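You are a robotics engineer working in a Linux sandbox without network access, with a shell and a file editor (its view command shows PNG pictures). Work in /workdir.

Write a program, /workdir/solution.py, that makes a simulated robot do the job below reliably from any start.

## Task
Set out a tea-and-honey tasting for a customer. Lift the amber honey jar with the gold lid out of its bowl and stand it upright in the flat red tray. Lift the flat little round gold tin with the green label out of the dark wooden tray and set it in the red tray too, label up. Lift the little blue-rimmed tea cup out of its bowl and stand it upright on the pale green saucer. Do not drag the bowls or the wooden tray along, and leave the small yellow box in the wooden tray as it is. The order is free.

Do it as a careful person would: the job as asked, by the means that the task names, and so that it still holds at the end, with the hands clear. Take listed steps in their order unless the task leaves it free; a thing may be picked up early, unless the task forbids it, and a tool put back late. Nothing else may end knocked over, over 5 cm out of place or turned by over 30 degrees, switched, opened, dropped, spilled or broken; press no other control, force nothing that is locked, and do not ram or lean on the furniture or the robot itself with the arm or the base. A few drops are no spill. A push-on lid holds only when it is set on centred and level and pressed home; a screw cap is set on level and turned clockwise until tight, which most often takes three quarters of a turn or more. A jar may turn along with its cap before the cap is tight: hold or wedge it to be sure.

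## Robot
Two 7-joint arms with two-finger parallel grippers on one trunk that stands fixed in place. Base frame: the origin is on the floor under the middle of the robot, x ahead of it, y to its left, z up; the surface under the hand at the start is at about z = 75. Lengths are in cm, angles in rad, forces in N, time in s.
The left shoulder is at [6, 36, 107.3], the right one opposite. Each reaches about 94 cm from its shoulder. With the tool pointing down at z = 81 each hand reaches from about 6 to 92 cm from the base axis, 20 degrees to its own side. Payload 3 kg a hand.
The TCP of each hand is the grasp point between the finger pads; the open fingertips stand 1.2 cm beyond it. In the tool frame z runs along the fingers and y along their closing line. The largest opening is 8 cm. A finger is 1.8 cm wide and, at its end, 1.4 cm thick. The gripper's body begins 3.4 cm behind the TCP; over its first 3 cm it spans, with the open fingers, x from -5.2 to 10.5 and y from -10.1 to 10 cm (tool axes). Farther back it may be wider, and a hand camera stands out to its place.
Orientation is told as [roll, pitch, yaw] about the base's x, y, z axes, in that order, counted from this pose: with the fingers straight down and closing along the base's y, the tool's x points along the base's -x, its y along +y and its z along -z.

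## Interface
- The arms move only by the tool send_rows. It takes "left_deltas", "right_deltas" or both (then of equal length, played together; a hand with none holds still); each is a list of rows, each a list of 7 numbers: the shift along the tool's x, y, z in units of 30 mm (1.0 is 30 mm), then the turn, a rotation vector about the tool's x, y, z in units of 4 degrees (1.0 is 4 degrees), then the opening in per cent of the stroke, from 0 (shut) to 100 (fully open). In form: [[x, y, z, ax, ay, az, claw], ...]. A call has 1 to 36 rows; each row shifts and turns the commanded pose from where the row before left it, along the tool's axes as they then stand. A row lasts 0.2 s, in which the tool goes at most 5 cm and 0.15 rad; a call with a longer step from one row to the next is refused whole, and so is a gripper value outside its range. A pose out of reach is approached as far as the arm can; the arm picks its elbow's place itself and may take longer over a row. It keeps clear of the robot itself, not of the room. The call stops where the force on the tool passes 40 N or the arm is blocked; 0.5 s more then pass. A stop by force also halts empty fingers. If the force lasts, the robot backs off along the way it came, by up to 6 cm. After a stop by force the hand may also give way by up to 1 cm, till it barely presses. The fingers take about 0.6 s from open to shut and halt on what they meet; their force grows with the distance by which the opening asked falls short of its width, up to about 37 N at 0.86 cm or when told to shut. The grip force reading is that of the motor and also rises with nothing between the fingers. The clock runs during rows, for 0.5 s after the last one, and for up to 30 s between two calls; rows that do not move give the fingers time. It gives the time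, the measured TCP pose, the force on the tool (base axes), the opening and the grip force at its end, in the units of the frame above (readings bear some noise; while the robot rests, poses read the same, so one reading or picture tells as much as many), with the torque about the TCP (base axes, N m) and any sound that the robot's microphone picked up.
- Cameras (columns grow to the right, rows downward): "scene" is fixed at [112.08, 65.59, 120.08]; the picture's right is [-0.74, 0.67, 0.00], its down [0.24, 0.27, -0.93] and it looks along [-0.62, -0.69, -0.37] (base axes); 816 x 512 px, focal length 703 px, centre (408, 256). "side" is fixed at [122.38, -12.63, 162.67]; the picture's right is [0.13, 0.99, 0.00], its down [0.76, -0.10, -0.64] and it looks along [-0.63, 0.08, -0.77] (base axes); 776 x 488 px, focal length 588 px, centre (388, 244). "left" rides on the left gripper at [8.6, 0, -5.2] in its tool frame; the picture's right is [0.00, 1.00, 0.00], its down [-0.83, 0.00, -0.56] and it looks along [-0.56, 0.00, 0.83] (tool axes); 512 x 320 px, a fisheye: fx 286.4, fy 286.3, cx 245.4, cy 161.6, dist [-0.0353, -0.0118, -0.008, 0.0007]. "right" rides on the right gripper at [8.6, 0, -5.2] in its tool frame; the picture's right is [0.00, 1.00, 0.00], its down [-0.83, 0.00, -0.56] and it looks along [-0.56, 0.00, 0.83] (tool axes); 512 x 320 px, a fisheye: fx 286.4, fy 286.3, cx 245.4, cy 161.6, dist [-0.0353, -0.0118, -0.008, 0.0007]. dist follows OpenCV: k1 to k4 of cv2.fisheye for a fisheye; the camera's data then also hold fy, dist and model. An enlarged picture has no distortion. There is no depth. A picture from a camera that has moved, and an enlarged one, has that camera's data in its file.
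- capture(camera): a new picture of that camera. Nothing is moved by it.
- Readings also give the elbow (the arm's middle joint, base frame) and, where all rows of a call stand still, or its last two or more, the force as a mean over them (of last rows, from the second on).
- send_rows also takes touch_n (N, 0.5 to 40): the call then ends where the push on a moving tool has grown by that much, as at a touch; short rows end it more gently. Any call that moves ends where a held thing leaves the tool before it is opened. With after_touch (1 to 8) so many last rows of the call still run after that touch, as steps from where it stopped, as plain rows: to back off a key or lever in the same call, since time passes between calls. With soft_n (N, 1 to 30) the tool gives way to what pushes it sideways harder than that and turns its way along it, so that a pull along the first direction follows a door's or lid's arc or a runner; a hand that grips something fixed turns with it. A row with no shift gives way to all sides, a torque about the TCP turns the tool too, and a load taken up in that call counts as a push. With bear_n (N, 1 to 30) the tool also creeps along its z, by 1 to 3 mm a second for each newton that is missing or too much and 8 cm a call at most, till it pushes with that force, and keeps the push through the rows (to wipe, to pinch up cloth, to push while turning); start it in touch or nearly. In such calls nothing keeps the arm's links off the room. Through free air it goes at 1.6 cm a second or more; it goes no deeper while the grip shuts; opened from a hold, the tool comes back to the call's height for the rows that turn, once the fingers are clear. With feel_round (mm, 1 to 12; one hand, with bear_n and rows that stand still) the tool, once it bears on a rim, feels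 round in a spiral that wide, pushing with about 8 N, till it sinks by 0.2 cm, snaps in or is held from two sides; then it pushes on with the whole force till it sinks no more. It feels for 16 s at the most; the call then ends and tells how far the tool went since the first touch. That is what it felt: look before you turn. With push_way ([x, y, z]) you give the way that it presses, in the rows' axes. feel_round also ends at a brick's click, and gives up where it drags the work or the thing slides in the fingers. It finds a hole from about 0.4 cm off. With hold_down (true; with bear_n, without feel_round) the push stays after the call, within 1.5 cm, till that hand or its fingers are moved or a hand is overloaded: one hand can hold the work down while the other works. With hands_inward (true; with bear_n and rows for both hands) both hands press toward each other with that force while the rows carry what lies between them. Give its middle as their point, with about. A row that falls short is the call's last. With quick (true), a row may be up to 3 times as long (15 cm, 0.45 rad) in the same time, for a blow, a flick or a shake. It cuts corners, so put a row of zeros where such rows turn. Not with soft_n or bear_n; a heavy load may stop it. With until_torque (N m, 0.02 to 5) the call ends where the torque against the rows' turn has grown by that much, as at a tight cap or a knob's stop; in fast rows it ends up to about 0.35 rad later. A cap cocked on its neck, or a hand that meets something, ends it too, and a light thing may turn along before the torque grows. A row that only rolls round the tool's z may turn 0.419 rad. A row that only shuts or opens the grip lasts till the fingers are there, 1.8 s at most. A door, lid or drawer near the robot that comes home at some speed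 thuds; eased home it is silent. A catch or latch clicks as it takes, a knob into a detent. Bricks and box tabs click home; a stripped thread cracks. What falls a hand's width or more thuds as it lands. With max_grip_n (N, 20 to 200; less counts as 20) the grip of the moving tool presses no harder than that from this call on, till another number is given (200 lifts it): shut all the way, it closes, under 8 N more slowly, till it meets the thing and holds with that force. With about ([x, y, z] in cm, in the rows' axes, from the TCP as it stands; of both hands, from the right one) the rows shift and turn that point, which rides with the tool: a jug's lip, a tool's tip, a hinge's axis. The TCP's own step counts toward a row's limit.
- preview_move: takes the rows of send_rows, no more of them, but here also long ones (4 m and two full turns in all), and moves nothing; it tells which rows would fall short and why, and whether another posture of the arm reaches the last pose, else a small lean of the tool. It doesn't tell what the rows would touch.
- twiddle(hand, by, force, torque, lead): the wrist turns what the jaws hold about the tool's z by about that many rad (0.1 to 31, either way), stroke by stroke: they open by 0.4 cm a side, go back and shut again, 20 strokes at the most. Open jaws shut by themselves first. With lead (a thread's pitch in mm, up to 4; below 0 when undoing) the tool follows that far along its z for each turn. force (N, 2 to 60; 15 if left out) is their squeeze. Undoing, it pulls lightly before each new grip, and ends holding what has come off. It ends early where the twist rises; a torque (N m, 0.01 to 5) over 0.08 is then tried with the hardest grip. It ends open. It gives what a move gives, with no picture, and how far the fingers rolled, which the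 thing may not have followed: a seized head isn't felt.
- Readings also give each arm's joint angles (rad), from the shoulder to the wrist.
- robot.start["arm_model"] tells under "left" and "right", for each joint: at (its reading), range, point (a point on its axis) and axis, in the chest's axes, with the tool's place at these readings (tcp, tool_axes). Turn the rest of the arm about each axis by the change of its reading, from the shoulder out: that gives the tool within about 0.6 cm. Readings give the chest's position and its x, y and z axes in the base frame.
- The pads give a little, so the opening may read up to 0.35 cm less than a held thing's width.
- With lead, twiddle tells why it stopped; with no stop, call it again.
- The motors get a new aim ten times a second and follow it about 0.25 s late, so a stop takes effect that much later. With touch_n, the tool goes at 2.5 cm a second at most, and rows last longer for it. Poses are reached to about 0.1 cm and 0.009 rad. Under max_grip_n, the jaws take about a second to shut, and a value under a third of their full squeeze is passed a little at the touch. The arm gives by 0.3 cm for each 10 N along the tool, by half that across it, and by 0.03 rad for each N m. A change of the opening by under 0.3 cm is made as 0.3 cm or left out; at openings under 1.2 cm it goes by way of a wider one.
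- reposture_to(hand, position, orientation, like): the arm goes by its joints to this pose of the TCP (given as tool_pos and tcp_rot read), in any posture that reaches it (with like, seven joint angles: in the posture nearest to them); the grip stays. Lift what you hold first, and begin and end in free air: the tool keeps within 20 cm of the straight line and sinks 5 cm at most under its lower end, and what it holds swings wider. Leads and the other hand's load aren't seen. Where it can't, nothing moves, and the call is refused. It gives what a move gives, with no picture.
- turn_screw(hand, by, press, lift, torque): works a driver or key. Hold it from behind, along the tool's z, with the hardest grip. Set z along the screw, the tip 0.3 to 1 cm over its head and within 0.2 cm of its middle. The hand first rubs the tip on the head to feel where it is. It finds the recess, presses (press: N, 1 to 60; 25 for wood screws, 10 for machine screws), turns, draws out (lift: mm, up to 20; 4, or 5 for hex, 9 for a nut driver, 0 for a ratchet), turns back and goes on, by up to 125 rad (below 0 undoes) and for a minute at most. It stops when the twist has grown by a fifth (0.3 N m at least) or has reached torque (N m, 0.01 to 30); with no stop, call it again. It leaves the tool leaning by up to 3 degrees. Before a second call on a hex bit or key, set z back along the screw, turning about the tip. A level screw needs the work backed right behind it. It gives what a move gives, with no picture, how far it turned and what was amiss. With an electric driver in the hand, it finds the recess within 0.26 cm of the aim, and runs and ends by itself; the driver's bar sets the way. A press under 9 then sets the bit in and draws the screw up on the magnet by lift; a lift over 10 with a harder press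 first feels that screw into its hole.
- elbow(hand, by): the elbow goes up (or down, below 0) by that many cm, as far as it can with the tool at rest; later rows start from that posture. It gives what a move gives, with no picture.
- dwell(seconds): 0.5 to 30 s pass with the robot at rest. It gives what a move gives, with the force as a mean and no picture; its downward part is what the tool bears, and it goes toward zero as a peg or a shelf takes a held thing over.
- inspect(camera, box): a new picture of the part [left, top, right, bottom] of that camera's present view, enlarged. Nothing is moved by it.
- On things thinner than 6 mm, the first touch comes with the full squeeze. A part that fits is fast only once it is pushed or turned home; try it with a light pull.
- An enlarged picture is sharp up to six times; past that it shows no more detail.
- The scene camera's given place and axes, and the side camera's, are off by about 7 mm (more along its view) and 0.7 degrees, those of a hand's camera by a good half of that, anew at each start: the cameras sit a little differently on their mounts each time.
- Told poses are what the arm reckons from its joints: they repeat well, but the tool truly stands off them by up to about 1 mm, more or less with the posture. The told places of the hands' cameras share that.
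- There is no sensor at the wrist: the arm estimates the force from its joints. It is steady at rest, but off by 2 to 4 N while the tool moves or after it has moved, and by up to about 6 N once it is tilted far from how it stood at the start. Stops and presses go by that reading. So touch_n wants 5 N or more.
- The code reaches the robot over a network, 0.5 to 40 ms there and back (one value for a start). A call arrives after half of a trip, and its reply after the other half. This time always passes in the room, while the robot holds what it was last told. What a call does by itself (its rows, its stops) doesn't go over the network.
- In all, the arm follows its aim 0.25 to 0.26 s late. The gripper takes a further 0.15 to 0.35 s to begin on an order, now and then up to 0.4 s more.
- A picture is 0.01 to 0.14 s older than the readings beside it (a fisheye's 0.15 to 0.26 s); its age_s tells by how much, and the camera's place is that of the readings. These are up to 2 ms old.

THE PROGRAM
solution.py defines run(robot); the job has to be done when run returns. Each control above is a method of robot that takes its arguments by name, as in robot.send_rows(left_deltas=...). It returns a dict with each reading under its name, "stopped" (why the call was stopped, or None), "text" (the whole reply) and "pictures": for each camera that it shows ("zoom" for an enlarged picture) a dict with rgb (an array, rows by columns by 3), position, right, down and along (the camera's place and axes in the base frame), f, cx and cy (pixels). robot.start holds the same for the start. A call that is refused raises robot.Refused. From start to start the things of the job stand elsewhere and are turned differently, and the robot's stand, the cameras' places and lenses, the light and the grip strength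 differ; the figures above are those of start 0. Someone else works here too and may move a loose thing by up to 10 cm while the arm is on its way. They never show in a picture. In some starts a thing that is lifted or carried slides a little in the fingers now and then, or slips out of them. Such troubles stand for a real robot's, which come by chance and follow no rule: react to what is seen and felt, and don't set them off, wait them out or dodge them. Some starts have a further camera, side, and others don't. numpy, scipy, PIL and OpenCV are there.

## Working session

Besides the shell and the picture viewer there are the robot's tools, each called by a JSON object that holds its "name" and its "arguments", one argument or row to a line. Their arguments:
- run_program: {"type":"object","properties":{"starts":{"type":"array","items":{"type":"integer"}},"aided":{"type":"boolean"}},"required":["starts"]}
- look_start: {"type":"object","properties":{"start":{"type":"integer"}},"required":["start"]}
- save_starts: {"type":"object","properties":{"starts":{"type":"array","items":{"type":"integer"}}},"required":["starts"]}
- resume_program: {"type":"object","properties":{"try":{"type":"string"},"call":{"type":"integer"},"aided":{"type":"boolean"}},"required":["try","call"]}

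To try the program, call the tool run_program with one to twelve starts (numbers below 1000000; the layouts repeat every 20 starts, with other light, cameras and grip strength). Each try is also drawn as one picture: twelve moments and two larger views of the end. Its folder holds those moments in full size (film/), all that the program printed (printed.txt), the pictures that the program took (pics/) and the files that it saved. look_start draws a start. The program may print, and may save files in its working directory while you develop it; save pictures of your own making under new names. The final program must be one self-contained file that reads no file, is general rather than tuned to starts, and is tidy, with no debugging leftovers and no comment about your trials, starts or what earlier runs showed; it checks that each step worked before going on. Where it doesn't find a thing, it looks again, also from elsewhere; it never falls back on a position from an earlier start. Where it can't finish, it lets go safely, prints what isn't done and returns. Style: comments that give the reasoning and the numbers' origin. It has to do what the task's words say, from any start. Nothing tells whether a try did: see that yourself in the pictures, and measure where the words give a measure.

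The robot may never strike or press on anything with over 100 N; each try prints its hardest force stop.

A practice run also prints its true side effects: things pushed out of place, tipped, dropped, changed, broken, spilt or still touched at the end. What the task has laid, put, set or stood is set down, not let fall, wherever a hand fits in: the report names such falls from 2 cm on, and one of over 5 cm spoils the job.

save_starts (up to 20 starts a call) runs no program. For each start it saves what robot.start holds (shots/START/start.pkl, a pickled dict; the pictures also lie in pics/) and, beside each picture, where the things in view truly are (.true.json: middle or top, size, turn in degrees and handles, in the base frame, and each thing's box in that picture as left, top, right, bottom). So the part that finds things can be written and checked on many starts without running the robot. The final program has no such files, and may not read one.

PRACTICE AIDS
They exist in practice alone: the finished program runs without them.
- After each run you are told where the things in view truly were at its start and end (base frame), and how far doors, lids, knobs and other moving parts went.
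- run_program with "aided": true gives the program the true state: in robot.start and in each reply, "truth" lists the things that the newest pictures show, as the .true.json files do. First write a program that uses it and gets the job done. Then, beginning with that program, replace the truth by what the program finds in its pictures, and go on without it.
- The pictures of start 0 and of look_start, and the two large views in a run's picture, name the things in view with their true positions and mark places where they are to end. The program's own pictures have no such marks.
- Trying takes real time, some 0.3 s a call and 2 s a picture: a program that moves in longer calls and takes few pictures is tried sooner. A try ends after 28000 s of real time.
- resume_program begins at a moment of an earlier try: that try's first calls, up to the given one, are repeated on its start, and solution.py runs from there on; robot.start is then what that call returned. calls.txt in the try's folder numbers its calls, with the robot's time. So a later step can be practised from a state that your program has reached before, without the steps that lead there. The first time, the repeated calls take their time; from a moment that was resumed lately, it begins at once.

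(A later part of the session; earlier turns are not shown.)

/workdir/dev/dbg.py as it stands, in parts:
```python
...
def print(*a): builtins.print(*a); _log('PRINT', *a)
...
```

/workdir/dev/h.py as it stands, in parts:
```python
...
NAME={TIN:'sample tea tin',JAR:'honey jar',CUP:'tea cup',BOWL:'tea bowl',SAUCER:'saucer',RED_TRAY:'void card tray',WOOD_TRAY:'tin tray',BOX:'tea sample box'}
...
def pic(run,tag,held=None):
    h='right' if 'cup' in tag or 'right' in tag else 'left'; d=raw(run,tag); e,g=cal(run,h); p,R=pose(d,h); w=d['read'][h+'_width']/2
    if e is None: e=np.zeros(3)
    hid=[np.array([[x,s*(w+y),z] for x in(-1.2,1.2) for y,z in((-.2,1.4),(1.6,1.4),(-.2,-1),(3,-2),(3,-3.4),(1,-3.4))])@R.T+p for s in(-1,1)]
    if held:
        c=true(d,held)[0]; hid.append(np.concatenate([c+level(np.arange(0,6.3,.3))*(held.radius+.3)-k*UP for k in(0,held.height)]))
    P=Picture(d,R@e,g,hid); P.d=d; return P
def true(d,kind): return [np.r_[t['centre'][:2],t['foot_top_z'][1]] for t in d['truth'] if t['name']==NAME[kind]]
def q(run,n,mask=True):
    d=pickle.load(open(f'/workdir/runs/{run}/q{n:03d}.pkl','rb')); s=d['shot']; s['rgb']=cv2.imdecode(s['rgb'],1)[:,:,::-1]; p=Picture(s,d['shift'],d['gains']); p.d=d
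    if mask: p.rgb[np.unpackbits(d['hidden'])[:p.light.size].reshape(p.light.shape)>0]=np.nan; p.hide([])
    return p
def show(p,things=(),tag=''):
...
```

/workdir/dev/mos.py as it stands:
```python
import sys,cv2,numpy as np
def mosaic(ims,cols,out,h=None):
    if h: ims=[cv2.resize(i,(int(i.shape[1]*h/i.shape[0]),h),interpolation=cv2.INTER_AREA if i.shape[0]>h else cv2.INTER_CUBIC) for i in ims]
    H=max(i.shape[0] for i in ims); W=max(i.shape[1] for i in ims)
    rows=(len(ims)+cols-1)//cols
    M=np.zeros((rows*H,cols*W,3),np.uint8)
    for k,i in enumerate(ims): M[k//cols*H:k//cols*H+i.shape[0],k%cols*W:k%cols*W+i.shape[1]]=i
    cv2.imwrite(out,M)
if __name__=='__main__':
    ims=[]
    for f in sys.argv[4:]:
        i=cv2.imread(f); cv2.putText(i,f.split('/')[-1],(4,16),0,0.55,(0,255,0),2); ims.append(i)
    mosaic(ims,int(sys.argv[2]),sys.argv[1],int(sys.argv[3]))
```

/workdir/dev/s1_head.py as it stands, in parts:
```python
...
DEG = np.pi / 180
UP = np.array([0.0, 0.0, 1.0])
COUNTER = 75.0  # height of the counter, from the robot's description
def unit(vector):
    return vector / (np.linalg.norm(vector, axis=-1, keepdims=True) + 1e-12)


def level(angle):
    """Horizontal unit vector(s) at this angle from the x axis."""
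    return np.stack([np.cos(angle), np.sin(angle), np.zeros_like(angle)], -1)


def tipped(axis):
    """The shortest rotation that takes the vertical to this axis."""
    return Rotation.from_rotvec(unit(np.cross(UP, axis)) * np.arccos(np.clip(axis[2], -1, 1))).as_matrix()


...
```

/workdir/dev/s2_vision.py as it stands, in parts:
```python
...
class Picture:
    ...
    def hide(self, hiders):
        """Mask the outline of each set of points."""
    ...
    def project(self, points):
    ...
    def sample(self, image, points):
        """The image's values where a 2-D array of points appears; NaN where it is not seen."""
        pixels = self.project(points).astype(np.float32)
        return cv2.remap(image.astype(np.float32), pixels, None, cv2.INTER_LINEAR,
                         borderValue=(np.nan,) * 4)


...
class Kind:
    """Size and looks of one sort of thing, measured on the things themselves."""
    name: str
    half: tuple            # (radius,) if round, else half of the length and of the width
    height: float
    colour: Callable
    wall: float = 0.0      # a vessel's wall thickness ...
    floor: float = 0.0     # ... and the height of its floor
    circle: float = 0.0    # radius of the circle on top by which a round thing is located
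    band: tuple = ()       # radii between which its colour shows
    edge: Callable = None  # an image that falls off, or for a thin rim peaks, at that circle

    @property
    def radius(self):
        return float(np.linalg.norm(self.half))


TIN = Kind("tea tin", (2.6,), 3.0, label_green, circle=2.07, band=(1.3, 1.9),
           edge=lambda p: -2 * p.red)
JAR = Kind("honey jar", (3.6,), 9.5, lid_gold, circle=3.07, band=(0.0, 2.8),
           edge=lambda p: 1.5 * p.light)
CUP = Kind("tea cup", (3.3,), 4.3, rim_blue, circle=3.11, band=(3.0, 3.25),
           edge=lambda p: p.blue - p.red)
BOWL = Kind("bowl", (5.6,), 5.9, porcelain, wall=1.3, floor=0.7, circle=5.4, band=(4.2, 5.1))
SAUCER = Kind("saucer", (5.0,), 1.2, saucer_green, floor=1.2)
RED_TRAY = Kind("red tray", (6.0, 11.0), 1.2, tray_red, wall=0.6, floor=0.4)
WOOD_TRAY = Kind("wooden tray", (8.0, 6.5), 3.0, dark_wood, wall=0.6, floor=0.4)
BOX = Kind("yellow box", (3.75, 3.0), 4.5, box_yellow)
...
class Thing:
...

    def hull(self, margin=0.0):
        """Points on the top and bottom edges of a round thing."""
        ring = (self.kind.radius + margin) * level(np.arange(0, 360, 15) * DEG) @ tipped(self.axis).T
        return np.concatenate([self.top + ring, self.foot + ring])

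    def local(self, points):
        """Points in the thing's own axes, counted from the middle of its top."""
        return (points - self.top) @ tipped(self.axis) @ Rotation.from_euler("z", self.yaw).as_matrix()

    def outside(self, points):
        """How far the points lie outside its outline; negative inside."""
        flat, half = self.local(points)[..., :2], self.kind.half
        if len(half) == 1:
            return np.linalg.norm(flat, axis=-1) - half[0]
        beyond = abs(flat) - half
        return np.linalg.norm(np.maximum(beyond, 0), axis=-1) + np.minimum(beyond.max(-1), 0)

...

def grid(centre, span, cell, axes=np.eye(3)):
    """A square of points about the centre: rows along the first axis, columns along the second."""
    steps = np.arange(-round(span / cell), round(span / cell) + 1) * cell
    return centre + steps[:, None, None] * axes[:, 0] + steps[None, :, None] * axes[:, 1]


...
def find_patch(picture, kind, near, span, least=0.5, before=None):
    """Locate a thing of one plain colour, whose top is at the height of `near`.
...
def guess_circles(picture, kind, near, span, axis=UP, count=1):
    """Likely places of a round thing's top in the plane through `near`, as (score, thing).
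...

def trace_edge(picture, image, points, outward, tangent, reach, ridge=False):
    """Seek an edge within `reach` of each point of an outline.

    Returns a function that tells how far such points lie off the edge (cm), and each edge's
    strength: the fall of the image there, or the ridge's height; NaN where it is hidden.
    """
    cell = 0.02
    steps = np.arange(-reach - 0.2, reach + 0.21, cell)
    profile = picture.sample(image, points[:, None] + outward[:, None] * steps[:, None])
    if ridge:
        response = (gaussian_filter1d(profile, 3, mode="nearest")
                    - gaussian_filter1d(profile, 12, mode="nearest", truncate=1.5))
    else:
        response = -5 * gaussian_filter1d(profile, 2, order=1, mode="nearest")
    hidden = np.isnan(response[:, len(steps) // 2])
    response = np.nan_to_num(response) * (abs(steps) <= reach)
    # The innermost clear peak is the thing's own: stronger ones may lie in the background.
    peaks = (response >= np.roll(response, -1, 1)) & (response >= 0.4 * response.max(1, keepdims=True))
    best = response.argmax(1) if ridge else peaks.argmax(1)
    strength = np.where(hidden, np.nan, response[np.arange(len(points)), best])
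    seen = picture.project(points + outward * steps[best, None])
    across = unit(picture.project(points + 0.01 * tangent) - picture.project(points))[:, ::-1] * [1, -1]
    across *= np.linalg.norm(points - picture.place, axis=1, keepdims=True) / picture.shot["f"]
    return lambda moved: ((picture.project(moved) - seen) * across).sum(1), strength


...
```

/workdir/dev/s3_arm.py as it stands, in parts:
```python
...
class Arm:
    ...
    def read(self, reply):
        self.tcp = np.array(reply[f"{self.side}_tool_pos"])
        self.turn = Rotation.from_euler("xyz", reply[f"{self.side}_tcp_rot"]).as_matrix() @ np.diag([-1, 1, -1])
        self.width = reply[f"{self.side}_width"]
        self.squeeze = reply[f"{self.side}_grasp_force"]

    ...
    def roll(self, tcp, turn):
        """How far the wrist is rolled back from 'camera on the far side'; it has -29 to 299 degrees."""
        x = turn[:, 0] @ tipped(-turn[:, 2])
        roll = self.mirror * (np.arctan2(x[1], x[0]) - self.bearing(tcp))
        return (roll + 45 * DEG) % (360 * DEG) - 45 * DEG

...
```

```bash
cd /workdir && grep -n "^    pic\|^find_patch\|^hints\|^examine" runs/011_start8/log.txt | head -30 | cut -c1-220; grep -n "^    pic\|^find_patch\|^hints\|^examine" runs/011_start3/log.txt | head -34 | cut -c1-220; cat dev/h.py dev/sq.py; grep -rl "dragged" runs/*/*.txt
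```

```text
12:    pic 1 zoom
15:    pic 2 
16:    pic 3 
19:    pic 4 zoom
22:    pic 5 
23:    pic 6 
24:hints  tea cup -> [<tea cup [ 71.38 -30.98  81.2 ] lean 0@0 yaw 0>] (0.5s)
27:    pic 7 zoom
28:    pic 8 
29:examine  <tea cup [ 71.38 -30.98  81.2 ] lean 0@0 yaw 0> -> <tea cup [ 71.1  -30.67  80.04] lean 0@0 yaw 0> (0.2s)
30:hints  honey jar -> [<honey jar [74.09 29.33 86.4 ] lean 0@0 yaw 0> <honey jar [77.45 12.37 86.4 ] lean 0@0 yaw 0> <honey jar [82.09 -9.07 84.9 ] lean 0@0 yaw 0>] (0.5s)
35:    pic 9 zoom
36:    pic 10 
37:examine  <honey jar [74.09 29.33 86.4 ] lean 0@0 yaw 0> -> <honey jar [74.11 29.3  86.47] lean 0@0 yaw 0> (0.2s)
39:find_patch pic3 red tray -> <red tray [ 74.05 -10.03  76.2 ] lean 0@0 yaw -1> (0.2s)
40:find_patch pic6 red tray -> <red tray [74.22 -9.94 76.2 ] lean 0@0 yaw 0> (0.2s)
41:hints  red tray -> [<red tray [ 74.05 -10.03  76.2 ] lean 0@0 yaw -1> <red tray [74.22 -9.94 76.2 ] lean 0@0 yaw 0>] (0.4s)
44:    pic 11 
45:find_patch pic11 red tray -> <red tray [ 74.05 -10.03  76.2 ] lean 0@0 yaw 0> (0.2s)
46:examine  <red tray [ 74.05 -10.03  76.2 ] lean 0@0 yaw -1> -> <red tray [ 74.05 -10.03  76.2 ] lean 0@0 yaw 0> (0.2s)
47:find_patch pic3 wooden tray -> <wooden tray [51.09 10.77 78.  ] lean 0@0 yaw 40> (0.2s)
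48:find_patch pic6 wooden tray -> <wooden tray [ 52.34 -26.62  78.  ] lean 0@0 yaw -1> (0.2s)
49:hints  wooden tray -> [<wooden tray [51.09 10.77 78.  ] lean 0@0 yaw 40> <wooden tray [ 52.34 -26.62  78.  ] lean 0@0 yaw -1>] (0.4s)
52:    pic 12 
53:find_patch pic12 wooden tray -> <wooden tray [40.29  5.97 78.  ] lean 0@0 yaw -2> (0.1s)
54:find_patch pic12 yellow box -> None (0.0s)
55:examine  <wooden tray [51.09 10.77 78.  ] lean 0@0 yaw 40> -> <wooden tray [40.29  5.97 78.  ] lean 0@0 yaw -2> (0.2s)
56:hints  tea tin -> [<tea tin [70.09 12.37 78.4 ] lean 0@0 yaw 0>] (0.4s)
59:    pic 13 zoom
60:examine  <tea tin [70.09 12.37 78.4 ] lean 0@0 yaw 0> -> <tea tin [69.99 12.32 78.34] lean 0@0 yaw 0> (0.1s)
12:    pic 1 zoom
15:    pic 2 
16:    pic 3 
19:    pic 4 zoom
22:    pic 5 
23:    pic 6 
24:hints  tea cup -> [<tea cup [ 76.43 -20.04  79.7 ] lean 0@0 yaw 0> <tea cup [57.87 13.24 81.2 ] lean 0@0 yaw 0> <tea cup [53.71 13.08 79.7 ] lean 0@0 yaw 0>] (0.5s)
27:    pic 7 zoom
28:    pic 8 
29:examine  <tea cup [ 76.43 -20.04  79.7 ] lean 0@0 yaw 0> -> <tea cup [ 76.05 -20.67  79.84] lean 0@0 yaw 0> (0.2s)
30:hints  honey jar -> [<honey jar [78.99 39.16 86.4 ] lean 0@0 yaw 0> <honey jar [81.55 21.24 84.9 ] lean 0@0 yaw 0> <honey jar [76.11 -6.12 86.4 ] lean 0@0 yaw 0>] (0.4s)
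35:    pic 9 zoom
36:    pic 10 
37:examine  <honey jar [78.99 39.16 86.4 ] lean 0@0 yaw 0> -> <honey jar [79.09 39.37 86.37] lean 0@0 yaw 0> (0.2s)
39:find_patch pic3 red tray -> <red tray [79.27  0.16 76.2 ] lean 0@0 yaw 0> (0.2s)
40:find_patch pic6 red tray -> <red tray [79.03 -0.67 76.2 ] lean 0@0 yaw 0> (0.2s)
41:hints  red tray -> [<red tray [79.27  0.16 76.2 ] lean 0@0 yaw 0> <red tray [79.03 -0.67 76.2 ] lean 0@0 yaw 0>] (0.4s)
44:    pic 11 
45:find_patch pic11 red tray -> <red tray [79.03  0.16 76.2 ] lean 0@0 yaw 1> (0.2s)
46:examine  <red tray [79.27  0.16 76.2 ] lean 0@0 yaw 0> -> <red tray [79.03  0.16 76.2 ] lean 0@0 yaw 1> (0.2s)
47:find_patch pic3 wooden tray -> <wooden tray [77.03 33.36 78.  ] lean 0@0 yaw -81> (0.2s)
48:find_patch pic6 wooden tray -> <wooden tray [ 54.47 -25.87  78.  ] lean 0@0 yaw 12> (0.2s)
49:hints  wooden tray -> [<wooden tray [77.03 33.36 78.  ] lean 0@0 yaw -81> <wooden tray [ 54.47 -25.87  78.  ] lean 0@0 yaw 12>] (0.4s)
52:    pic 12 
53:find_patch pic12 wooden tray -> <wooden tray [78.91 22.8  78.  ] lean 0@0 yaw -3> (0.1s)
54:find_patch pic12 yellow box -> <yellow box [82.39 22.68 79.9 ] lean 0@0 yaw 1> (0.0s)
55:examine  <wooden tray [77.03 33.36 78.  ] lean 0@0 yaw -81> -> <wooden tray [78.91 22.8  78.  ] lean 0@0 yaw -3> (0.2s)
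56:hints  tea tin -> [<tea tin [75.15 22.52 78.4 ] lean 0@0 yaw 0>] (0.4s)
59:    pic 13 zoom
60:examine  <tea tin [75.15 22.52 78.4 ] lean 0@0 yaw 0> -> <tea tin [75.   22.4  78.28] lean 0@0 yaw 0> (0.1s)
64:    pic 14 zoom
72:    pic 15 
85:    pic 16 
86:find_patch pic16 red tray -> <red tray [79.15  0.16 76.2 ] lean 0@0 yaw 1> (0.2s)
import sys,glob,pickle,time
sys.path.insert(0,'/workdir/dev')
exec(''.join(open(f).read() for f in sorted(glob.glob('/workdir/dev/s[0-9]_*.py'))))
from mos import mosaic
from lib0 import ori
NAME={TIN:'sample tea tin',JAR:'honey jar',CUP:'tea cup',BOWL:'tea bowl',SAUCER:'saucer',RED_TRAY:'void card tray',WOOD_TRAY:'tin tray',BOX:'tea sample box'}
def raw(run,tag): return pickle.load(open(f'{run}/p_{tag}.pkl','rb'))
def pose(d,h): return np.array(d['read'][h+'_tool_pos']),ori(*d['read'][h+'_tcp_rot'])
_cal={}
def cal(run,h):
    if (run,h) not in _cal:
        for t in('pads0_','pads1_'):
            try: d=raw(run,t+h)
            except FileNotFoundError: break
            e=camera_error(Picture(d),*pose(d,h))
            if e is not None: break
        p=Picture(raw(run,'survey_'+h)); g=COUNTER_RGB/(np.nanmedian(p.sample(p.rgb,grid(np.array([78,p.place[1],75]),12,.5,np.diag([1,2,1]))),(0,1))-4)
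        _cal[run,h]=e,g
    return _cal[run,h]
def pic(run,tag,held=None):
    h='right' if 'cup' in tag or 'right' in tag else 'left'; d=raw(run,tag); e,g=cal(run,h); p,R=pose(d,h); w=d['read'][h+'_width']/2
    if e is None: e=np.zeros(3)
    hid=[np.array([[x,s*(w+y),z] for x in(-1.2,1.2) for y,z in((-.2,1.4),(1.6,1.4),(-.2,-1),(3,-2),(3,-3.4),(1,-3.4))])@R.T+p for s in(-1,1)]
    if held:
        c=true(d,held)[0]; hid.append(np.concatenate([c+level(np.arange(0,6.3,.3))*(held.radius+.3)-k*UP for k in(0,held.height)]))
    P=Picture(d,R@e,g,hid); P.d=d; return P
def true(d,kind): return [np.r_[t['centre'][:2],t['foot_top_z'][1]] for t in d['truth'] if t['name']==NAME[kind]]
def q(run,n,mask=True):
    d=pickle.load(open(f'/workdir/runs/{run}/q{n:03d}.pkl','rb')); s=d['shot']; s['rgb']=cv2.imdecode(s['rgb'],1)[:,:,::-1]; p=Picture(s,d['shift'],d['gains']); p.d=d
    if mask: p.rgb[np.unpackbits(d['hidden'])[:p.light.size].reshape(p.light.shape)>0]=np.nan; p.hide([])
    return p
def show(p,things=(),tag=''):
    im=p.shot['rgb'][:,:,::-1].copy(); m=np.isnan(p.light); im[m]=im[m]*.6+np.array([100,0,100])*.8
    for t in things:
        if t is None: continue
        if len(t.kind.half)==1: P=np.r_[t.hull(),t.top+t.kind.circle*level(np.arange(0,6.28,.15))@tipped(t.axis).T]
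        else: G=grid(t.top,14,.2).reshape(-1,3); P=G[abs(t.outside(G))<.1]
        for u in p.project(P): cv2.circle(im,(int(u[0]),int(u[1])),1,(0,0,255),-1)
    cv2.putText(im,str(tag),(4,18),0,.6,(0,255,0),2); return im
from h import *
# sq.py run cols height n n n ...
r=sys.argv[1]; mosaic([show(q(r,int(n)),tag=n) for n in sys.argv[4:]],int(sys.argv[2]),'/workdir/dev/v1.png',int(sys.argv[3]))
```

```bash
cd /workdir/dev && cat > t5.py <<'E'
from h import *
ims=[]
for r,ns in (('011_start8',(3,6,10)),('011_start3',(3,6,10)),('011_start3',(12,17,33))):
    for n in ns: ims.append(show(q(r,n),tag=f'{r} {n}'))
mosaic(ims,3,'v1.png',320)
E
python t5.py; ls ../runs/008_start18 ../runs/010_start0 | head -40
```

```text
../runs/008_start18:
calls.txt
film
film.png
p_cup0.pkl
p_cup0.png
p_cup1.pkl
p_cup1.png
p_cupc.pkl
p_cupc.png
p_cupheld.pkl
p_cupheld.png
p_cupheld2.pkl
p_cupheld2.png
p_cupheld3.pkl
p_cupheld3.png
p_cupheld4.pkl
p_cupheld4.png
p_end_cup.pkl
p_end_cup.png
p_end_jar.pkl
p_end_jar.png
p_end_left.pkl
p_end_left.png
p_end_right.pkl
p_end_right.png
p_end_tin.pkl
p_end_tin.png
p_jar0.pkl
p_jar0.png
p_jar1.pkl
p_jar1.png
p_jarc.pkl
p_jarc.png
p_jarheld.pkl
p_jarheld.png
p_jarheld2.pkl
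p_jarheld2.png
p_pads0_left.pkl
p_pads0_left.png
```

View /workdir/dev/v1.png

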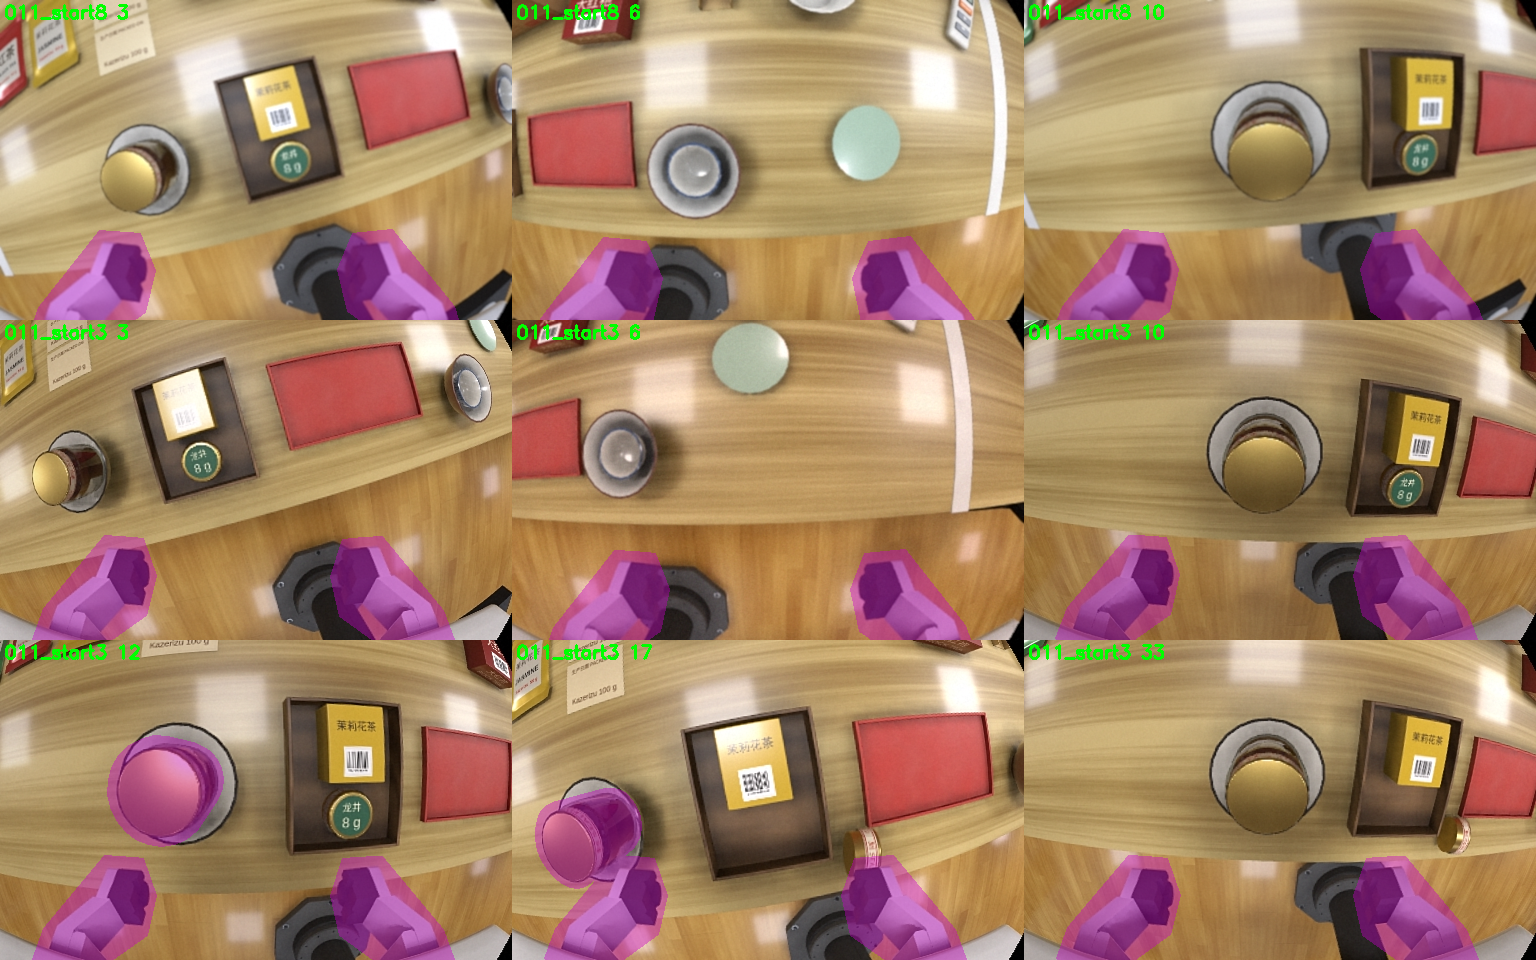

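```bash
cd /workdir/dev && cp -r /workdir/dev /workdir/dev_bak1 && python - <<'E'
import re
s=open('s2_vision.py').read()
a=s.index('def trace_edge'); b=s.index('def sag')
new='''def trace_edge(picture, image, points, outward, tangent, reach, ridge=False, innermost=True):
    """Seek an edge within `reach` of each point of an outline.

    Returns a function that tells how far such points lie off the edge (cm), and each edge's
    strength: the fall of the image there, or the ridge's height; NaN where it is hidden.
    """
    cell = 0.02
    steps = np.arange(-reach - 0.2, reach + 0.21, cell)
    profile = picture.sample(image, points[:, None] + outward[:, None] * steps[:, None])
    if ridge:
        response = (gaussian_filter1d(profile, 3, mode="nearest")
                    - gaussian_filter1d(profile, 12, mode="nearest", truncate=1.5))
    else:
        response = -5 * gaussian_filter1d(profile, 2, order=1, mode="nearest")
    hidden = np.isnan(response[:, len(steps) // 2])
    response = np.nan_to_num(response) * (abs(steps) <= reach)
    # Inside a label or lid nothing varies, so its own edge is the first; stronger ones may lie beyond.
    peaks = (response >= np.roll(response, -1, 1)) & (response >= 0.4 * response.max(1, keepdims=True))
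    best = peaks.argmax(1) if innermost else response.argmax(1)
    strength = np.where(hidden, np.nan, response[np.arange(len(points)), best])
    seen = picture.project(points + outward * steps[best, None])
    across = unit(picture.project(points + 0.01 * tangent) - picture.project(points))[:, ::-1] * [1, -1]
    across *= np.linalg.norm(points - picture.place, axis=1, keepdims=True) / picture.shot["f"]
    return lambda moved: ((picture.project(moved) - seen) * across).sum(1), strength


def outline(thing):
    """Points along the line on its top by which a thing is located, and the outward direction at each."""
    kind = thing.kind
    if len(kind.half) == 1:
        outward = level(np.arange(0, 360, 6) * DEG)
        points = (kind.circle or kind.radius) * outward
    else:
        outward = level(np.repeat([0, 90, 180, 270], 15) * DEG)
        along = np.tile(np.linspace(-0.9, 0.9, 15), 4)[:, None] * np.cross(UP, outward)
        points = (outward + along) * [*kind.half, 0]
    return thing.top + points @ thing.axes.T, outward @ thing.axes.T


def fit_outline(pictures, guess, may_lean=False):
    """Fit a thing's outline to the edges in the pictures. A circle's size gives its distance too.

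    Returns the thing and the share of the visible outline that lies on a clear edge.
    """
    kind, flat = guess.kind, not guess.kind.circle

    def placed(values):
        return Thing(kind, guess.top + values[:3] * [1, 1, not flat],
                     unit(guess.axis + may_lean * guess.axes[:, :2] @ values[3:5]),
                     guess.yaw + values[5] * (len(kind.half) == 2))

    def misses(values):
        points = outline(placed(values))[0]
        return np.concatenate([off(points - sunk)[clear] for off, sunk, clear in traces])

    values, scale = np.zeros(6), 2.5 if flat else 1.0  # flat things are seen in the coarser wide view
    for reach in scale * np.array([0.5, 0.25, 0.15]):
        thing = placed(values)
        points, outward = outline(thing)
        traces, visible = [], 0
        for picture in pictures:
            # Where its side faces the camera, a flat thing ends at its foot ...
            facing = (unit(picture.place - points) * outward).sum(1)
            sunk = flat * (facing > 0)[:, None] * kind.height * UP
            off, strength = trace_edge(picture, kind.edge(picture), points - sunk, outward,
                                       np.cross(thing.axis, outward), reach, kind is CUP, kind in (TIN, JAR))
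            if kind is JAR:  # ... and the lid's gold goes on down its skirt
                strength[facing > 0.1] = np.nan
            traces.append((off, sunk, strength > 0.06))
            visible += np.isfinite(strength).sum()
        values = least_squares(lambda v: np.r_[misses(v), 0.01 * v], values,
                               loss="cauchy", f_scale=reach / 4).x
    return placed(values), (abs(misses(values)) < 0.06 * scale).sum() / max(visible, len(points) / 2)


def measure(pictures, guess, span, axes):
    """The round thing within `span` of the guess, with about one of these axes; else None."""
    kind = guess.kind
    guesses = [found for picture in pictures for axis in axes for depth in (-1.3, 0, 1.3)
               for found in guess_circles(picture, kind, guess.top + depth * unit(guess.top - picture.place),
                                          span, axis)]
    guesses.sort(key=lambda found: -found[0])
    best, best_share = None, GOOD_FIT
    for score, start in guesses[:2 + len(axes) // 3]:
        if score < 0.1:
            break
        thing, share = fit_outline(pictures, start, may_lean=True)
        if thing.lean < 4 * DEG:  # within the fit's own error
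            thing = fit_outline(pictures, replace(thing, axis=UP))[0]
        if share > best_share and -1.5 < thing.hull()[:, 2].min() - COUNTER < 5.5:
            best, best_share = thing, share
    return best


'''
s=s[:a]+new+s[b:]
s=s.replace('''def grid(centre''','''GOOD_FIT = 0.7  # a true fit has over 0.9 of its outline on an edge, a false one about 0.3


def grid(centre''')
s=s.replace('''    def hull(self, margin=0.0):
        """Points on the top and bottom edges of a round thing."""
        ring = (self.kind.radius + margin) * level(np.arange(0, 360, 15) * DEG) @ tipped(self.axis).T
''','''    @property
    def axes(self):
        return tipped(self.axis) @ Rotation.from_euler("z", self.yaw).as_matrix()

    def hull(self, margin=0.0):
        """Points on the top and bottom edges of a round thing."""
        ring = (self.kind.radius + margin) * level(np.arange(0, 360, 15) * DEG) @ self.axes.T
''')
s=s.replace('''(points - self.top) @ tipped(self.axis) @ Rotation.from_euler("z", self.yaw).as_matrix()''','''(points - self.top) @ self.axes''')
s=s.replace('''saucer_green, floor=1.2)''','''saucer_green, floor=1.2, edge=lambda p: 1.5 * (p.blue - p.red))''')
s=s.replace('''tray_red, wall=0.6, floor=0.4)''','''tray_red, wall=0.6, floor=0.4, edge=lambda p: p.red + p.blue)''')
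s=s.replace('''dark_wood, wall=0.6, floor=0.4)''','''dark_wood, wall=0.6, floor=0.4,
                 edge=lambda p: (p.rgb[..., 2] - p.rgb[..., 1]) / 30)''')
open('s2_vision.py','w').write(s)
E
cat > t6.py <<'E'
from h import *
np.set_printoptions(precision=2,suppress=True)
for kind,tags in ((WOOD_TRAY,('survey_left','tinc','end_left')),(RED_TRAY,('survey_left','end_left')),(SAUCER,('survey_right','end_right'))):
  for tag in tags:
    out=[]
    for r in sorted(glob.glob('../runs/009_*')):
        try: p=pic(r,tag)
        except FileNotFoundError: continue
        t=true(p.d,kind)
        if not t: continue
        j=true(p.d,JAR)
        if j: p.hide([Thing(JAR,j[0]).hull(.3)])
        g=find_patch(p,kind,t[0]+[-3,1,0],8,0.25)
        if not g: out.append('none'); continue
        f,sh=fit_outline([p],g); out.append('%.2f>%.2f,%.2f y%.0f s%.2f'%(np.linalg.norm(g.top-t[0]),*(f.top-t[0])[:2],f.yaw/DEG,sh))
    print(kind.name,tag,p.shot.get('model'),' | '.join(out))
for r,n,c in (('011_start3',12,(79,22.3)),('011_start3',17,(79,22.3)),('011_start3',31,(79,22.3)),('011_start3',3,(79,22.3)),('011_start8',3,(74,12.3)),('011_start8',3,(51,10)),('011_start8',6,(51,-26)),('011_start8',12,(40,6))):
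    p=q(r,n); g=find_patch(p,WOOD_TRAY,np.r_[c,78.],5,.25); f,sh=fit_outline([p],g); print(r,n,g.top,f.top,f.yaw/DEG,sh)
E
python t6.py
```

```text
wooden tray survey_left fisheye 0.06>0.18,-0.03 y-1 s0.72 | 0.38>0.63,0.28 y0 s0.53 | 0.22>0.58,-0.05 y-0 s0.50 | 0.41>0.17,0.20 y0 s0.82 | 0.48>0.24,0.18 y1 s0.70 | 0.52>0.50,0.37 y-0 s0.47 | 0.38>-0.06,0.26 y-0 s0.83 | 0.38>0.23,0.13 y0 s0.73
wooden tray tinc fisheye 0.09>0.10,-0.11 y-1 s0.88 | 0.48>0.43,0.42 y0 s0.50 | 0.11>0.43,-0.06 y-0 s0.52 | 0.32>0.18,0.16 y0 s0.95 | 0.32>0.14,0.19 y0 s0.92 | 0.48>0.39,0.40 y0 s0.72 | 0.38>-0.02,0.19 y-0 s0.88 | 0.20>0.20,0.10 y0 s0.82
wooden tray end_left fisheye 0.94>0.10,-0.48 y-1 s0.60 | 9.60>2.44,12.02 y44 s0.23 | 1.55>0.08,-0.83 y-1 s0.60 | none | 9.64>-0.11,10.09 y-74 s0.16 | none | none | none
red tray survey_left fisheye 0.11>-0.12,-0.21 y-0 s0.50 | 0.45>0.27,0.26 y-0 s0.50 | 0.33>0.21,-0.27 y-0 s0.50 | 0.28>0.15,0.09 y0 s0.50 | 0.28>0.35,0.17 y0 s0.50 | 0.70>0.32,0.28 y0 s0.50 | 0.38>-0.23,0.13 y-0 s0.50 | 0.22>0.17,-0.03 y-0 s0.70
red tray end_left fisheye 0.37>-0.01,-0.08 y-0 s0.84 | 0.49>0.30,0.44 y0 s0.69 | 0.49>-0.04,-0.03 y0 s0.68 | 0.20>0.20,0.21 y0 s0.87 | 0.22>0.13,0.31 y0 s0.66 | 0.45>0.25,0.45 y1 s0.68 | 0.09>-0.06,0.35 y-0 s0.75 | 0.22>0.09,0.23 y0 s0.82
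saucer survey_right fisheye 0.48>0.09,0.34 y0 s0.77 | 0.48>0.01,0.22 y0 s0.92 | 0.63>-0.09,0.19 y0 s0.69 | 0.20>-0.21,0.10 y0 s1.00 | 0.11>-0.00,-0.10 y0 s0.77 | 0.22>-0.05,-0.52 y0 s0.58 | 0.22>-0.05,-0.23 y0 s0.87 | 0.22>0.06,0.00 y0 s0.75
saucer end_right fisheye 0.33>-0.02,0.28 y0 s1.00 | 0.22>0.15,0.08 y0 s1.00 | 0.22>0.11,0.15 y0 s1.00 | 0.11>-0.10,-0.00 y0 s1.00 | 0.11>0.03,-0.01 y0 s1.00 | 0.22>0.16,-0.08 y0 s1.00 | 0.22>0.19,-0.15 y0 s1.00 | 0.11>0.10,0.07 y0 s1.00
011_start3 12 [78.88 22.82 78.  ] [79.08 22.11 78.  ] 0.10074380296706693 0.45
011_start3 17 [78.36 22.42 78.  ] [79.27 22.43 78.  ] 0.35743576669239424 0.6333333333333333
011_start3 31 [77.48 22.42 78.  ] [78.26 22.38 78.  ] 0.2005127266585784 0.43333333333333335
011_start3 3 [79.12 22.86 78.  ] [79.29 22.38 78.  ] 0.30202857215238227 0.5833333333333334
011_start8 3 [74.24 12.42 78.  ] [74.21 12.41 78.  ] 0.014952175238939651 0.7166666666666667
011_start8 3 [51.  10.8 78. ] [51.09 10.5  78.  ] 44.23336295170281 0.45714285714285713
011_start8 6 [ 52.32 -26.68  78.  ] [ 51.22 -26.25  78.  ] -1.3351968269151004 0.4666666666666667
011_start8 12 [40.28  5.88 78.  ] [40.28  5.88 78.  ] -2.9999999999993356 0.0851063829787234
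```

```bash
cd /workdir/dev && cat > t7.py <<'E'
from h import *
np.set_printoptions(precision=2,suppress=True,linewidth=200)
ims=[]
ps=[(q('011_start3',n),np.array([79,22.3,78.])) for n in (12,31)]+[(p,true(p.d,WOOD_TRAY)[0]) for p in (pic('../runs/009_start1','tinc'),pic('../runs/009_start12','tinc'),pic('../runs/009_start3','tinc'))]
for row in range(4):
  for p,c in ps:
    G=grid(c,12,.08)[::-1,::-1]
    if row==0: im=p.sample(p.rgb,G)[...,::-1]
    else: im=np.dstack([p.sample([None,128+60*WOOD_TRAY.edge(p)+60,p.light*160,128+100*np.log(p.light)+40][row],G)]*3)
    im=np.clip(np.nan_to_num(im),0,255).astype(np.uint8).copy()
    if row==0: im[abs(Thing(WOOD_TRAY,c).outside(G))<.03]=(0,255,0)
    ims.append(im)
mosaic(ims[:15],5,'v1.png',300)
E
python t7.py
```

```text
(no output)
```

View /workdir/dev/v1.png

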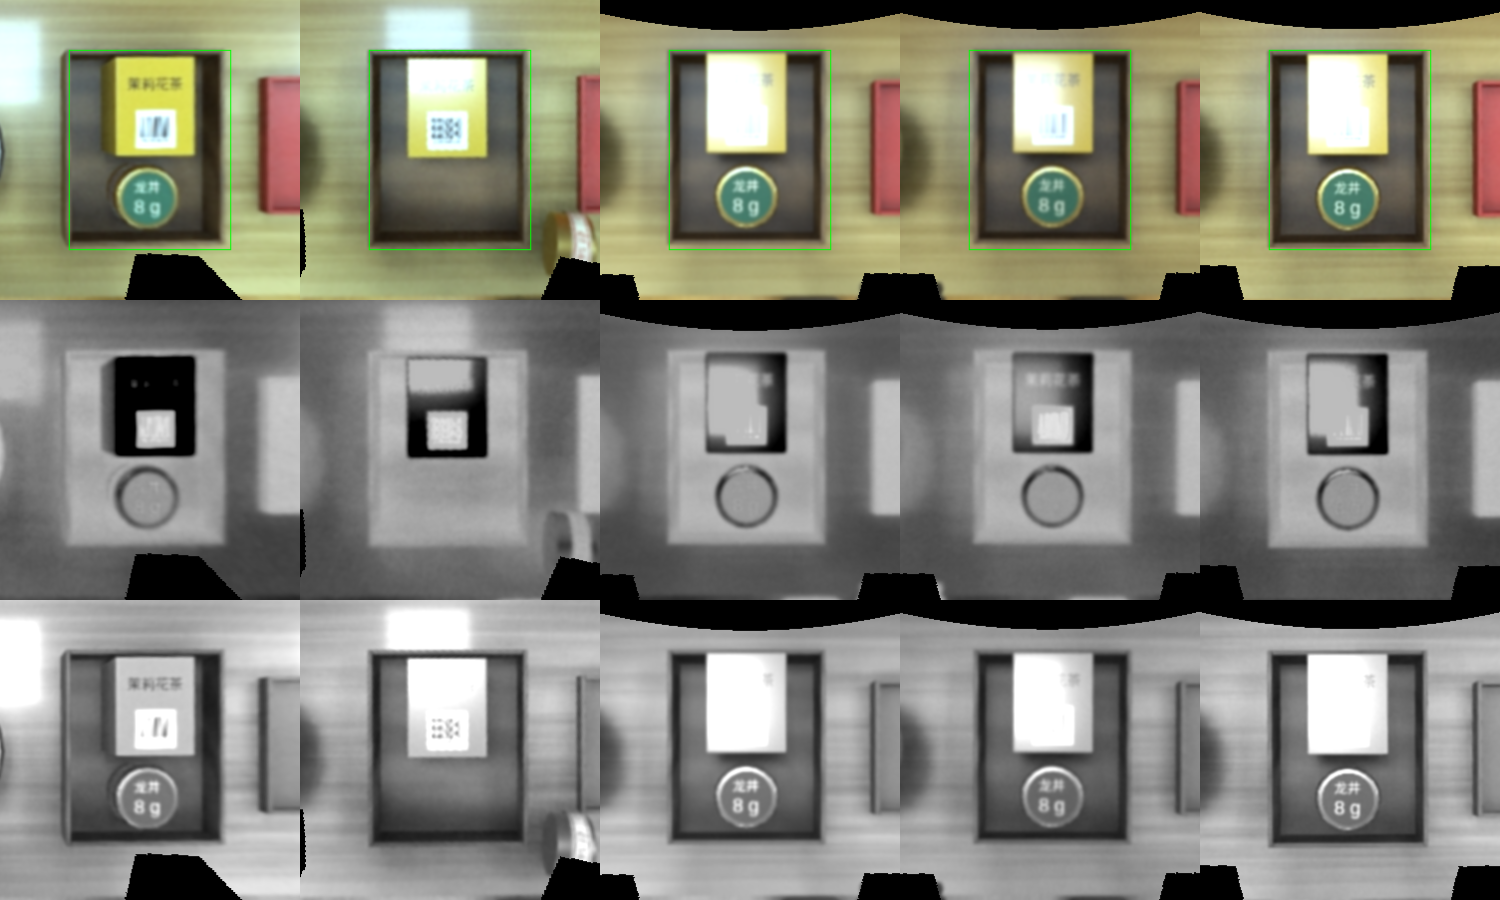

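```bash
cd /workdir/dev && cat > t7.py <<'E'
from h import *
np.set_printoptions(precision=2,suppress=True,linewidth=200)
p=pic('../runs/009_start1','survey_left')
for t in p.d['truth']+pic('../runs/009_start1','survey_right').d['truth']:
    if t['name'] in NAME.values(): print(t['name'],t.get('size'))
for kind,tags in ((WOOD_TRAY,('survey_left','tinc')),(RED_TRAY,('survey_left','end_left')),(SAUCER,('survey_right','end_right'))):
  for tag in tags:
    out=[]
    for r in sorted(glob.glob('../runs/009_*')):
        p=pic(r,tag); t=true(p.d,kind)
        f=Thing(kind,t[0]); P,O=outline(f); sunk=((unit(p.place-P)*O).sum(1)>0)[:,None]*kind.height*UP
        off,st=trace_edge(p,kind.edge(p),P-sunk,O,np.cross(UP,O),1.0,False,False); m=off(P-sunk).reshape(4,15); m=np.nanmedian(m,1)
        out.append('%.2f,%.2f st%.2f'%((m[0]+m[2])/2,(m[1]+m[3])/2,np.nanquantile(st,.25)))
    print(kind.name,tag,' | '.join(out))
E
python t7.py
```

```text
honey jar [7.2, 7.2, 9.5]
sample tea tin [5.2, 5.2, 3.0]
tea cup [6.6, 6.6, 4.3]
saucer [10.0, 10.0, 1.2]
tea sample box [6.0, 7.5, 4.5]
tin tray [13.0, 16.0, 3.0]
void card tray [22.0, 12.0, 1.2]
tea bowl [11.2, 11.2, 5.9]
tea bowl [11.2, 11.2, 5.9]
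honey jar [7.2, 7.2, 9.5]
sample tea tin [5.2, 5.2, 3.0]
tea cup [6.6, 6.6, 4.3]
saucer [10.0, 10.0, 1.2]
tea sample box [6.0, 7.5, 4.5]
tin tray [13.0, 16.0, 3.0]
void card tray [22.0, 12.0, 1.2]
tea bowl [11.2, 11.2, 5.9]
tea bowl [11.2, 11.2, 5.9]
wooden tray survey_left -0.15,-0.09 st0.12 | -0.32,-0.14 st0.11 | -0.18,-0.14 st0.10 | -0.40,-0.04 st0.12 | -0.47,-0.31 st0.12 | -0.13,-0.14 st0.11 | -0.13,-0.06 st0.12 | -0.44,-0.33 st0.12
wooden tray tinc -0.12,-0.10 st0.14 | -0.22,-0.18 st0.15 | -0.22,-0.17 st0.11 | -0.08,-0.11 st0.15 | -0.09,-0.10 st0.17 | -0.15,-0.13 st0.14 | -0.10,-0.10 st0.15 | -0.10,-0.53 st0.14
red tray survey_left -0.15,-0.28 st0.15 | -0.22,-0.24 st0.13 | -0.22,-0.39 st0.11 | -0.13,-0.23 st0.14 | -0.11,-0.30 st0.17 | -0.25,-0.17 st0.07 | -0.20,-0.27 st0.14 | -0.09,-0.23 st0.15
red tray end_left -0.10,-0.16 st0.17 | -0.16,-0.26 st0.12 | -0.17,-0.25 st0.15 | -0.08,-0.08 st0.14 | -0.10,-0.13 st0.16 | -0.16,-0.25 st0.11 | -0.10,-0.15 st0.16 | -0.10,-0.13 st0.17
saucer survey_right -0.12,-0.04 st0.16 | -0.15,0.02 st0.15 | -0.15,-0.07 st0.12 | -0.01,-0.06 st0.10 | -0.01,0.01 st0.07 | -0.23,-0.27 st0.10 | -0.57,-0.06 st0.14 | -0.01,-0.10 st0.07
saucer end_right -0.09,-0.03 st0.20 | -0.04,-0.03 st0.21 | -0.03,-0.03 st0.20 | -0.06,-0.05 st0.19 | -0.04,-0.03 st0.18 | -0.08,-0.02 st0.22 | 0.01,0.02 st0.19 | -0.01,0.01 st0.20
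```

```bash
cd /workdir/dev && python - <<'E'
s=open('s2_vision.py').read()
s=s.replace('''            # Where its side faces the camera, a flat thing ends at its foot ...
            facing = (unit(picture.place - points) * outward).sum(1)
            sunk = flat * (facing > 0)[:, None] * kind.height * UP
''','''            # The light counter bleeds 0.17 over a flat thing's edge. Where its side faces the camera,
            # it ends at its foot ...
            facing = (unit(picture.place - points) * outward).sum(1)
            sunk = flat * (0.17 * outward + (facing > 0)[:, None] * kind.height * UP)
''')
open('s2_vision.py','w').write(s)
E
sed -i "s/('011_start3',31,(79,22.3))/('011_start3',31,(79,22.3))/" t6.py; python t6.py
```

```text
wooden tray survey_left fisheye 0.06>0.10,-0.04 y0 s0.83 | 0.38>0.46,0.20 y0 s0.83 | 0.22>0.41,-0.17 y-0 s0.83 | 0.41>0.01,0.30 y0 s0.52 | 0.48>0.11,0.27 y1 s0.63 | 0.52>0.38,0.46 y0 s0.90 | 0.38>-0.13,0.23 y0 s0.85 | 0.38>0.08,0.17 y0 s0.62
wooden tray tinc fisheye 0.09>0.03,-0.11 y-0 s0.88 | 0.48>0.26,0.28 y0 s0.88 | 0.11>0.27,-0.20 y-0 s0.90 | 0.32>0.03,0.16 y0 s0.75 | 0.32>0.07,0.17 y0 s0.88 | 0.48>0.27,0.38 y0 s0.88 | 0.38>-0.13,0.16 y-0 s0.88 | 0.20>0.09,0.07 y-0 s0.82
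wooden tray end_left fisheye 0.94>0.25,-0.55 y-1 s0.72 | 9.60>-1.98,10.34 y83 s0.22 | 1.55>0.24,-0.77 y-0 s0.74 | none | 9.64>-0.52,10.17 y-68 s0.14 | none | none | none
red tray survey_left fisheye 0.11>0.01,-0.04 y-1 s0.77 | 0.45>0.48,0.43 y-0 s0.75 | 0.33>0.41,-0.07 y-0 s0.72 | 0.28>0.23,0.27 y0 s0.83 | 0.28>0.27,0.33 y0 s0.73 | 0.70>0.53,0.46 y0 s0.65 | 0.38>-0.09,0.31 y-0 s0.70 | 0.22>0.14,0.16 y-0 s0.72
red tray end_left fisheye 0.37>0.09,-0.23 y-0 s1.00 | 0.49>0.46,0.26 y0 s0.91 | 0.49>0.11,-0.22 y0 s0.93 | 0.20>0.29,0.08 y0 s1.00 | 0.22>0.24,0.15 y0 s0.95 | 0.45>0.40,0.26 y0 s0.91 | 0.09>0.04,0.20 y-0 s1.00 | 0.22>0.18,0.07 y0 s1.00
saucer survey_right fisheye 0.48>0.01,0.32 y0 s0.78 | 0.48>0.12,0.21 y0 s0.69 | 0.63>0.02,0.31 y0 s0.78 | 0.20>-0.09,0.13 y0 s0.67 | 0.11>0.03,-0.29 y0 s0.48 | 0.22>0.10,-0.38 y0 s0.94 | 0.22>0.17,-0.24 y0 s0.84 | 0.22>-0.14,0.09 y0 s0.57
saucer end_right fisheye 0.33>0.09,0.22 y0 s0.57 | 0.22>0.23,-0.00 y0 s0.58 | 0.22>0.20,0.04 y0 s0.52 | 0.11>0.01,-0.02 y0 s0.67 | 0.11>0.07,-0.13 y0 s0.57 | 0.22>0.24,-0.16 y0 s0.53 | 0.22>0.34,-0.24 y0 s0.50 | 0.11>0.28,0.04 y0 s0.52
011_start3 12 [78.88 22.82 78.  ] [79.2  22.29 78.  ] 0.20850783499784661 0.7
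011_start3 17 [78.36 22.42 78.  ] [79.13 22.48 78.  ] 0.27841900900958527 0.8166666666666667
011_start3 31 [77.48 22.42 78.  ] [79.12 22.47 78.  ] 0.22238911180373488 0.8166666666666667
011_start3 3 [79.12 22.86 78.  ] [79.11 22.54 78.  ] 0.39878896561043486 0.6166666666666667
011_start8 3 [74.24 12.42 78.  ] [74.11 12.29 78.  ] 0.2355342618874765 0.6
011_start8 3 [51.  10.8 78. ] [51.08 10.68 78.  ] 44.98436586584707 0.4722222222222222
011_start8 6 [ 52.32 -26.68  78.  ] [ 51.4  -26.43  78.  ] -0.8587751095430545 0.4666666666666667
011_start8 12 [40.28  5.88 78.  ] [40.28  5.88 78.  ] -2.999999999996927 0.13043478260869565
```

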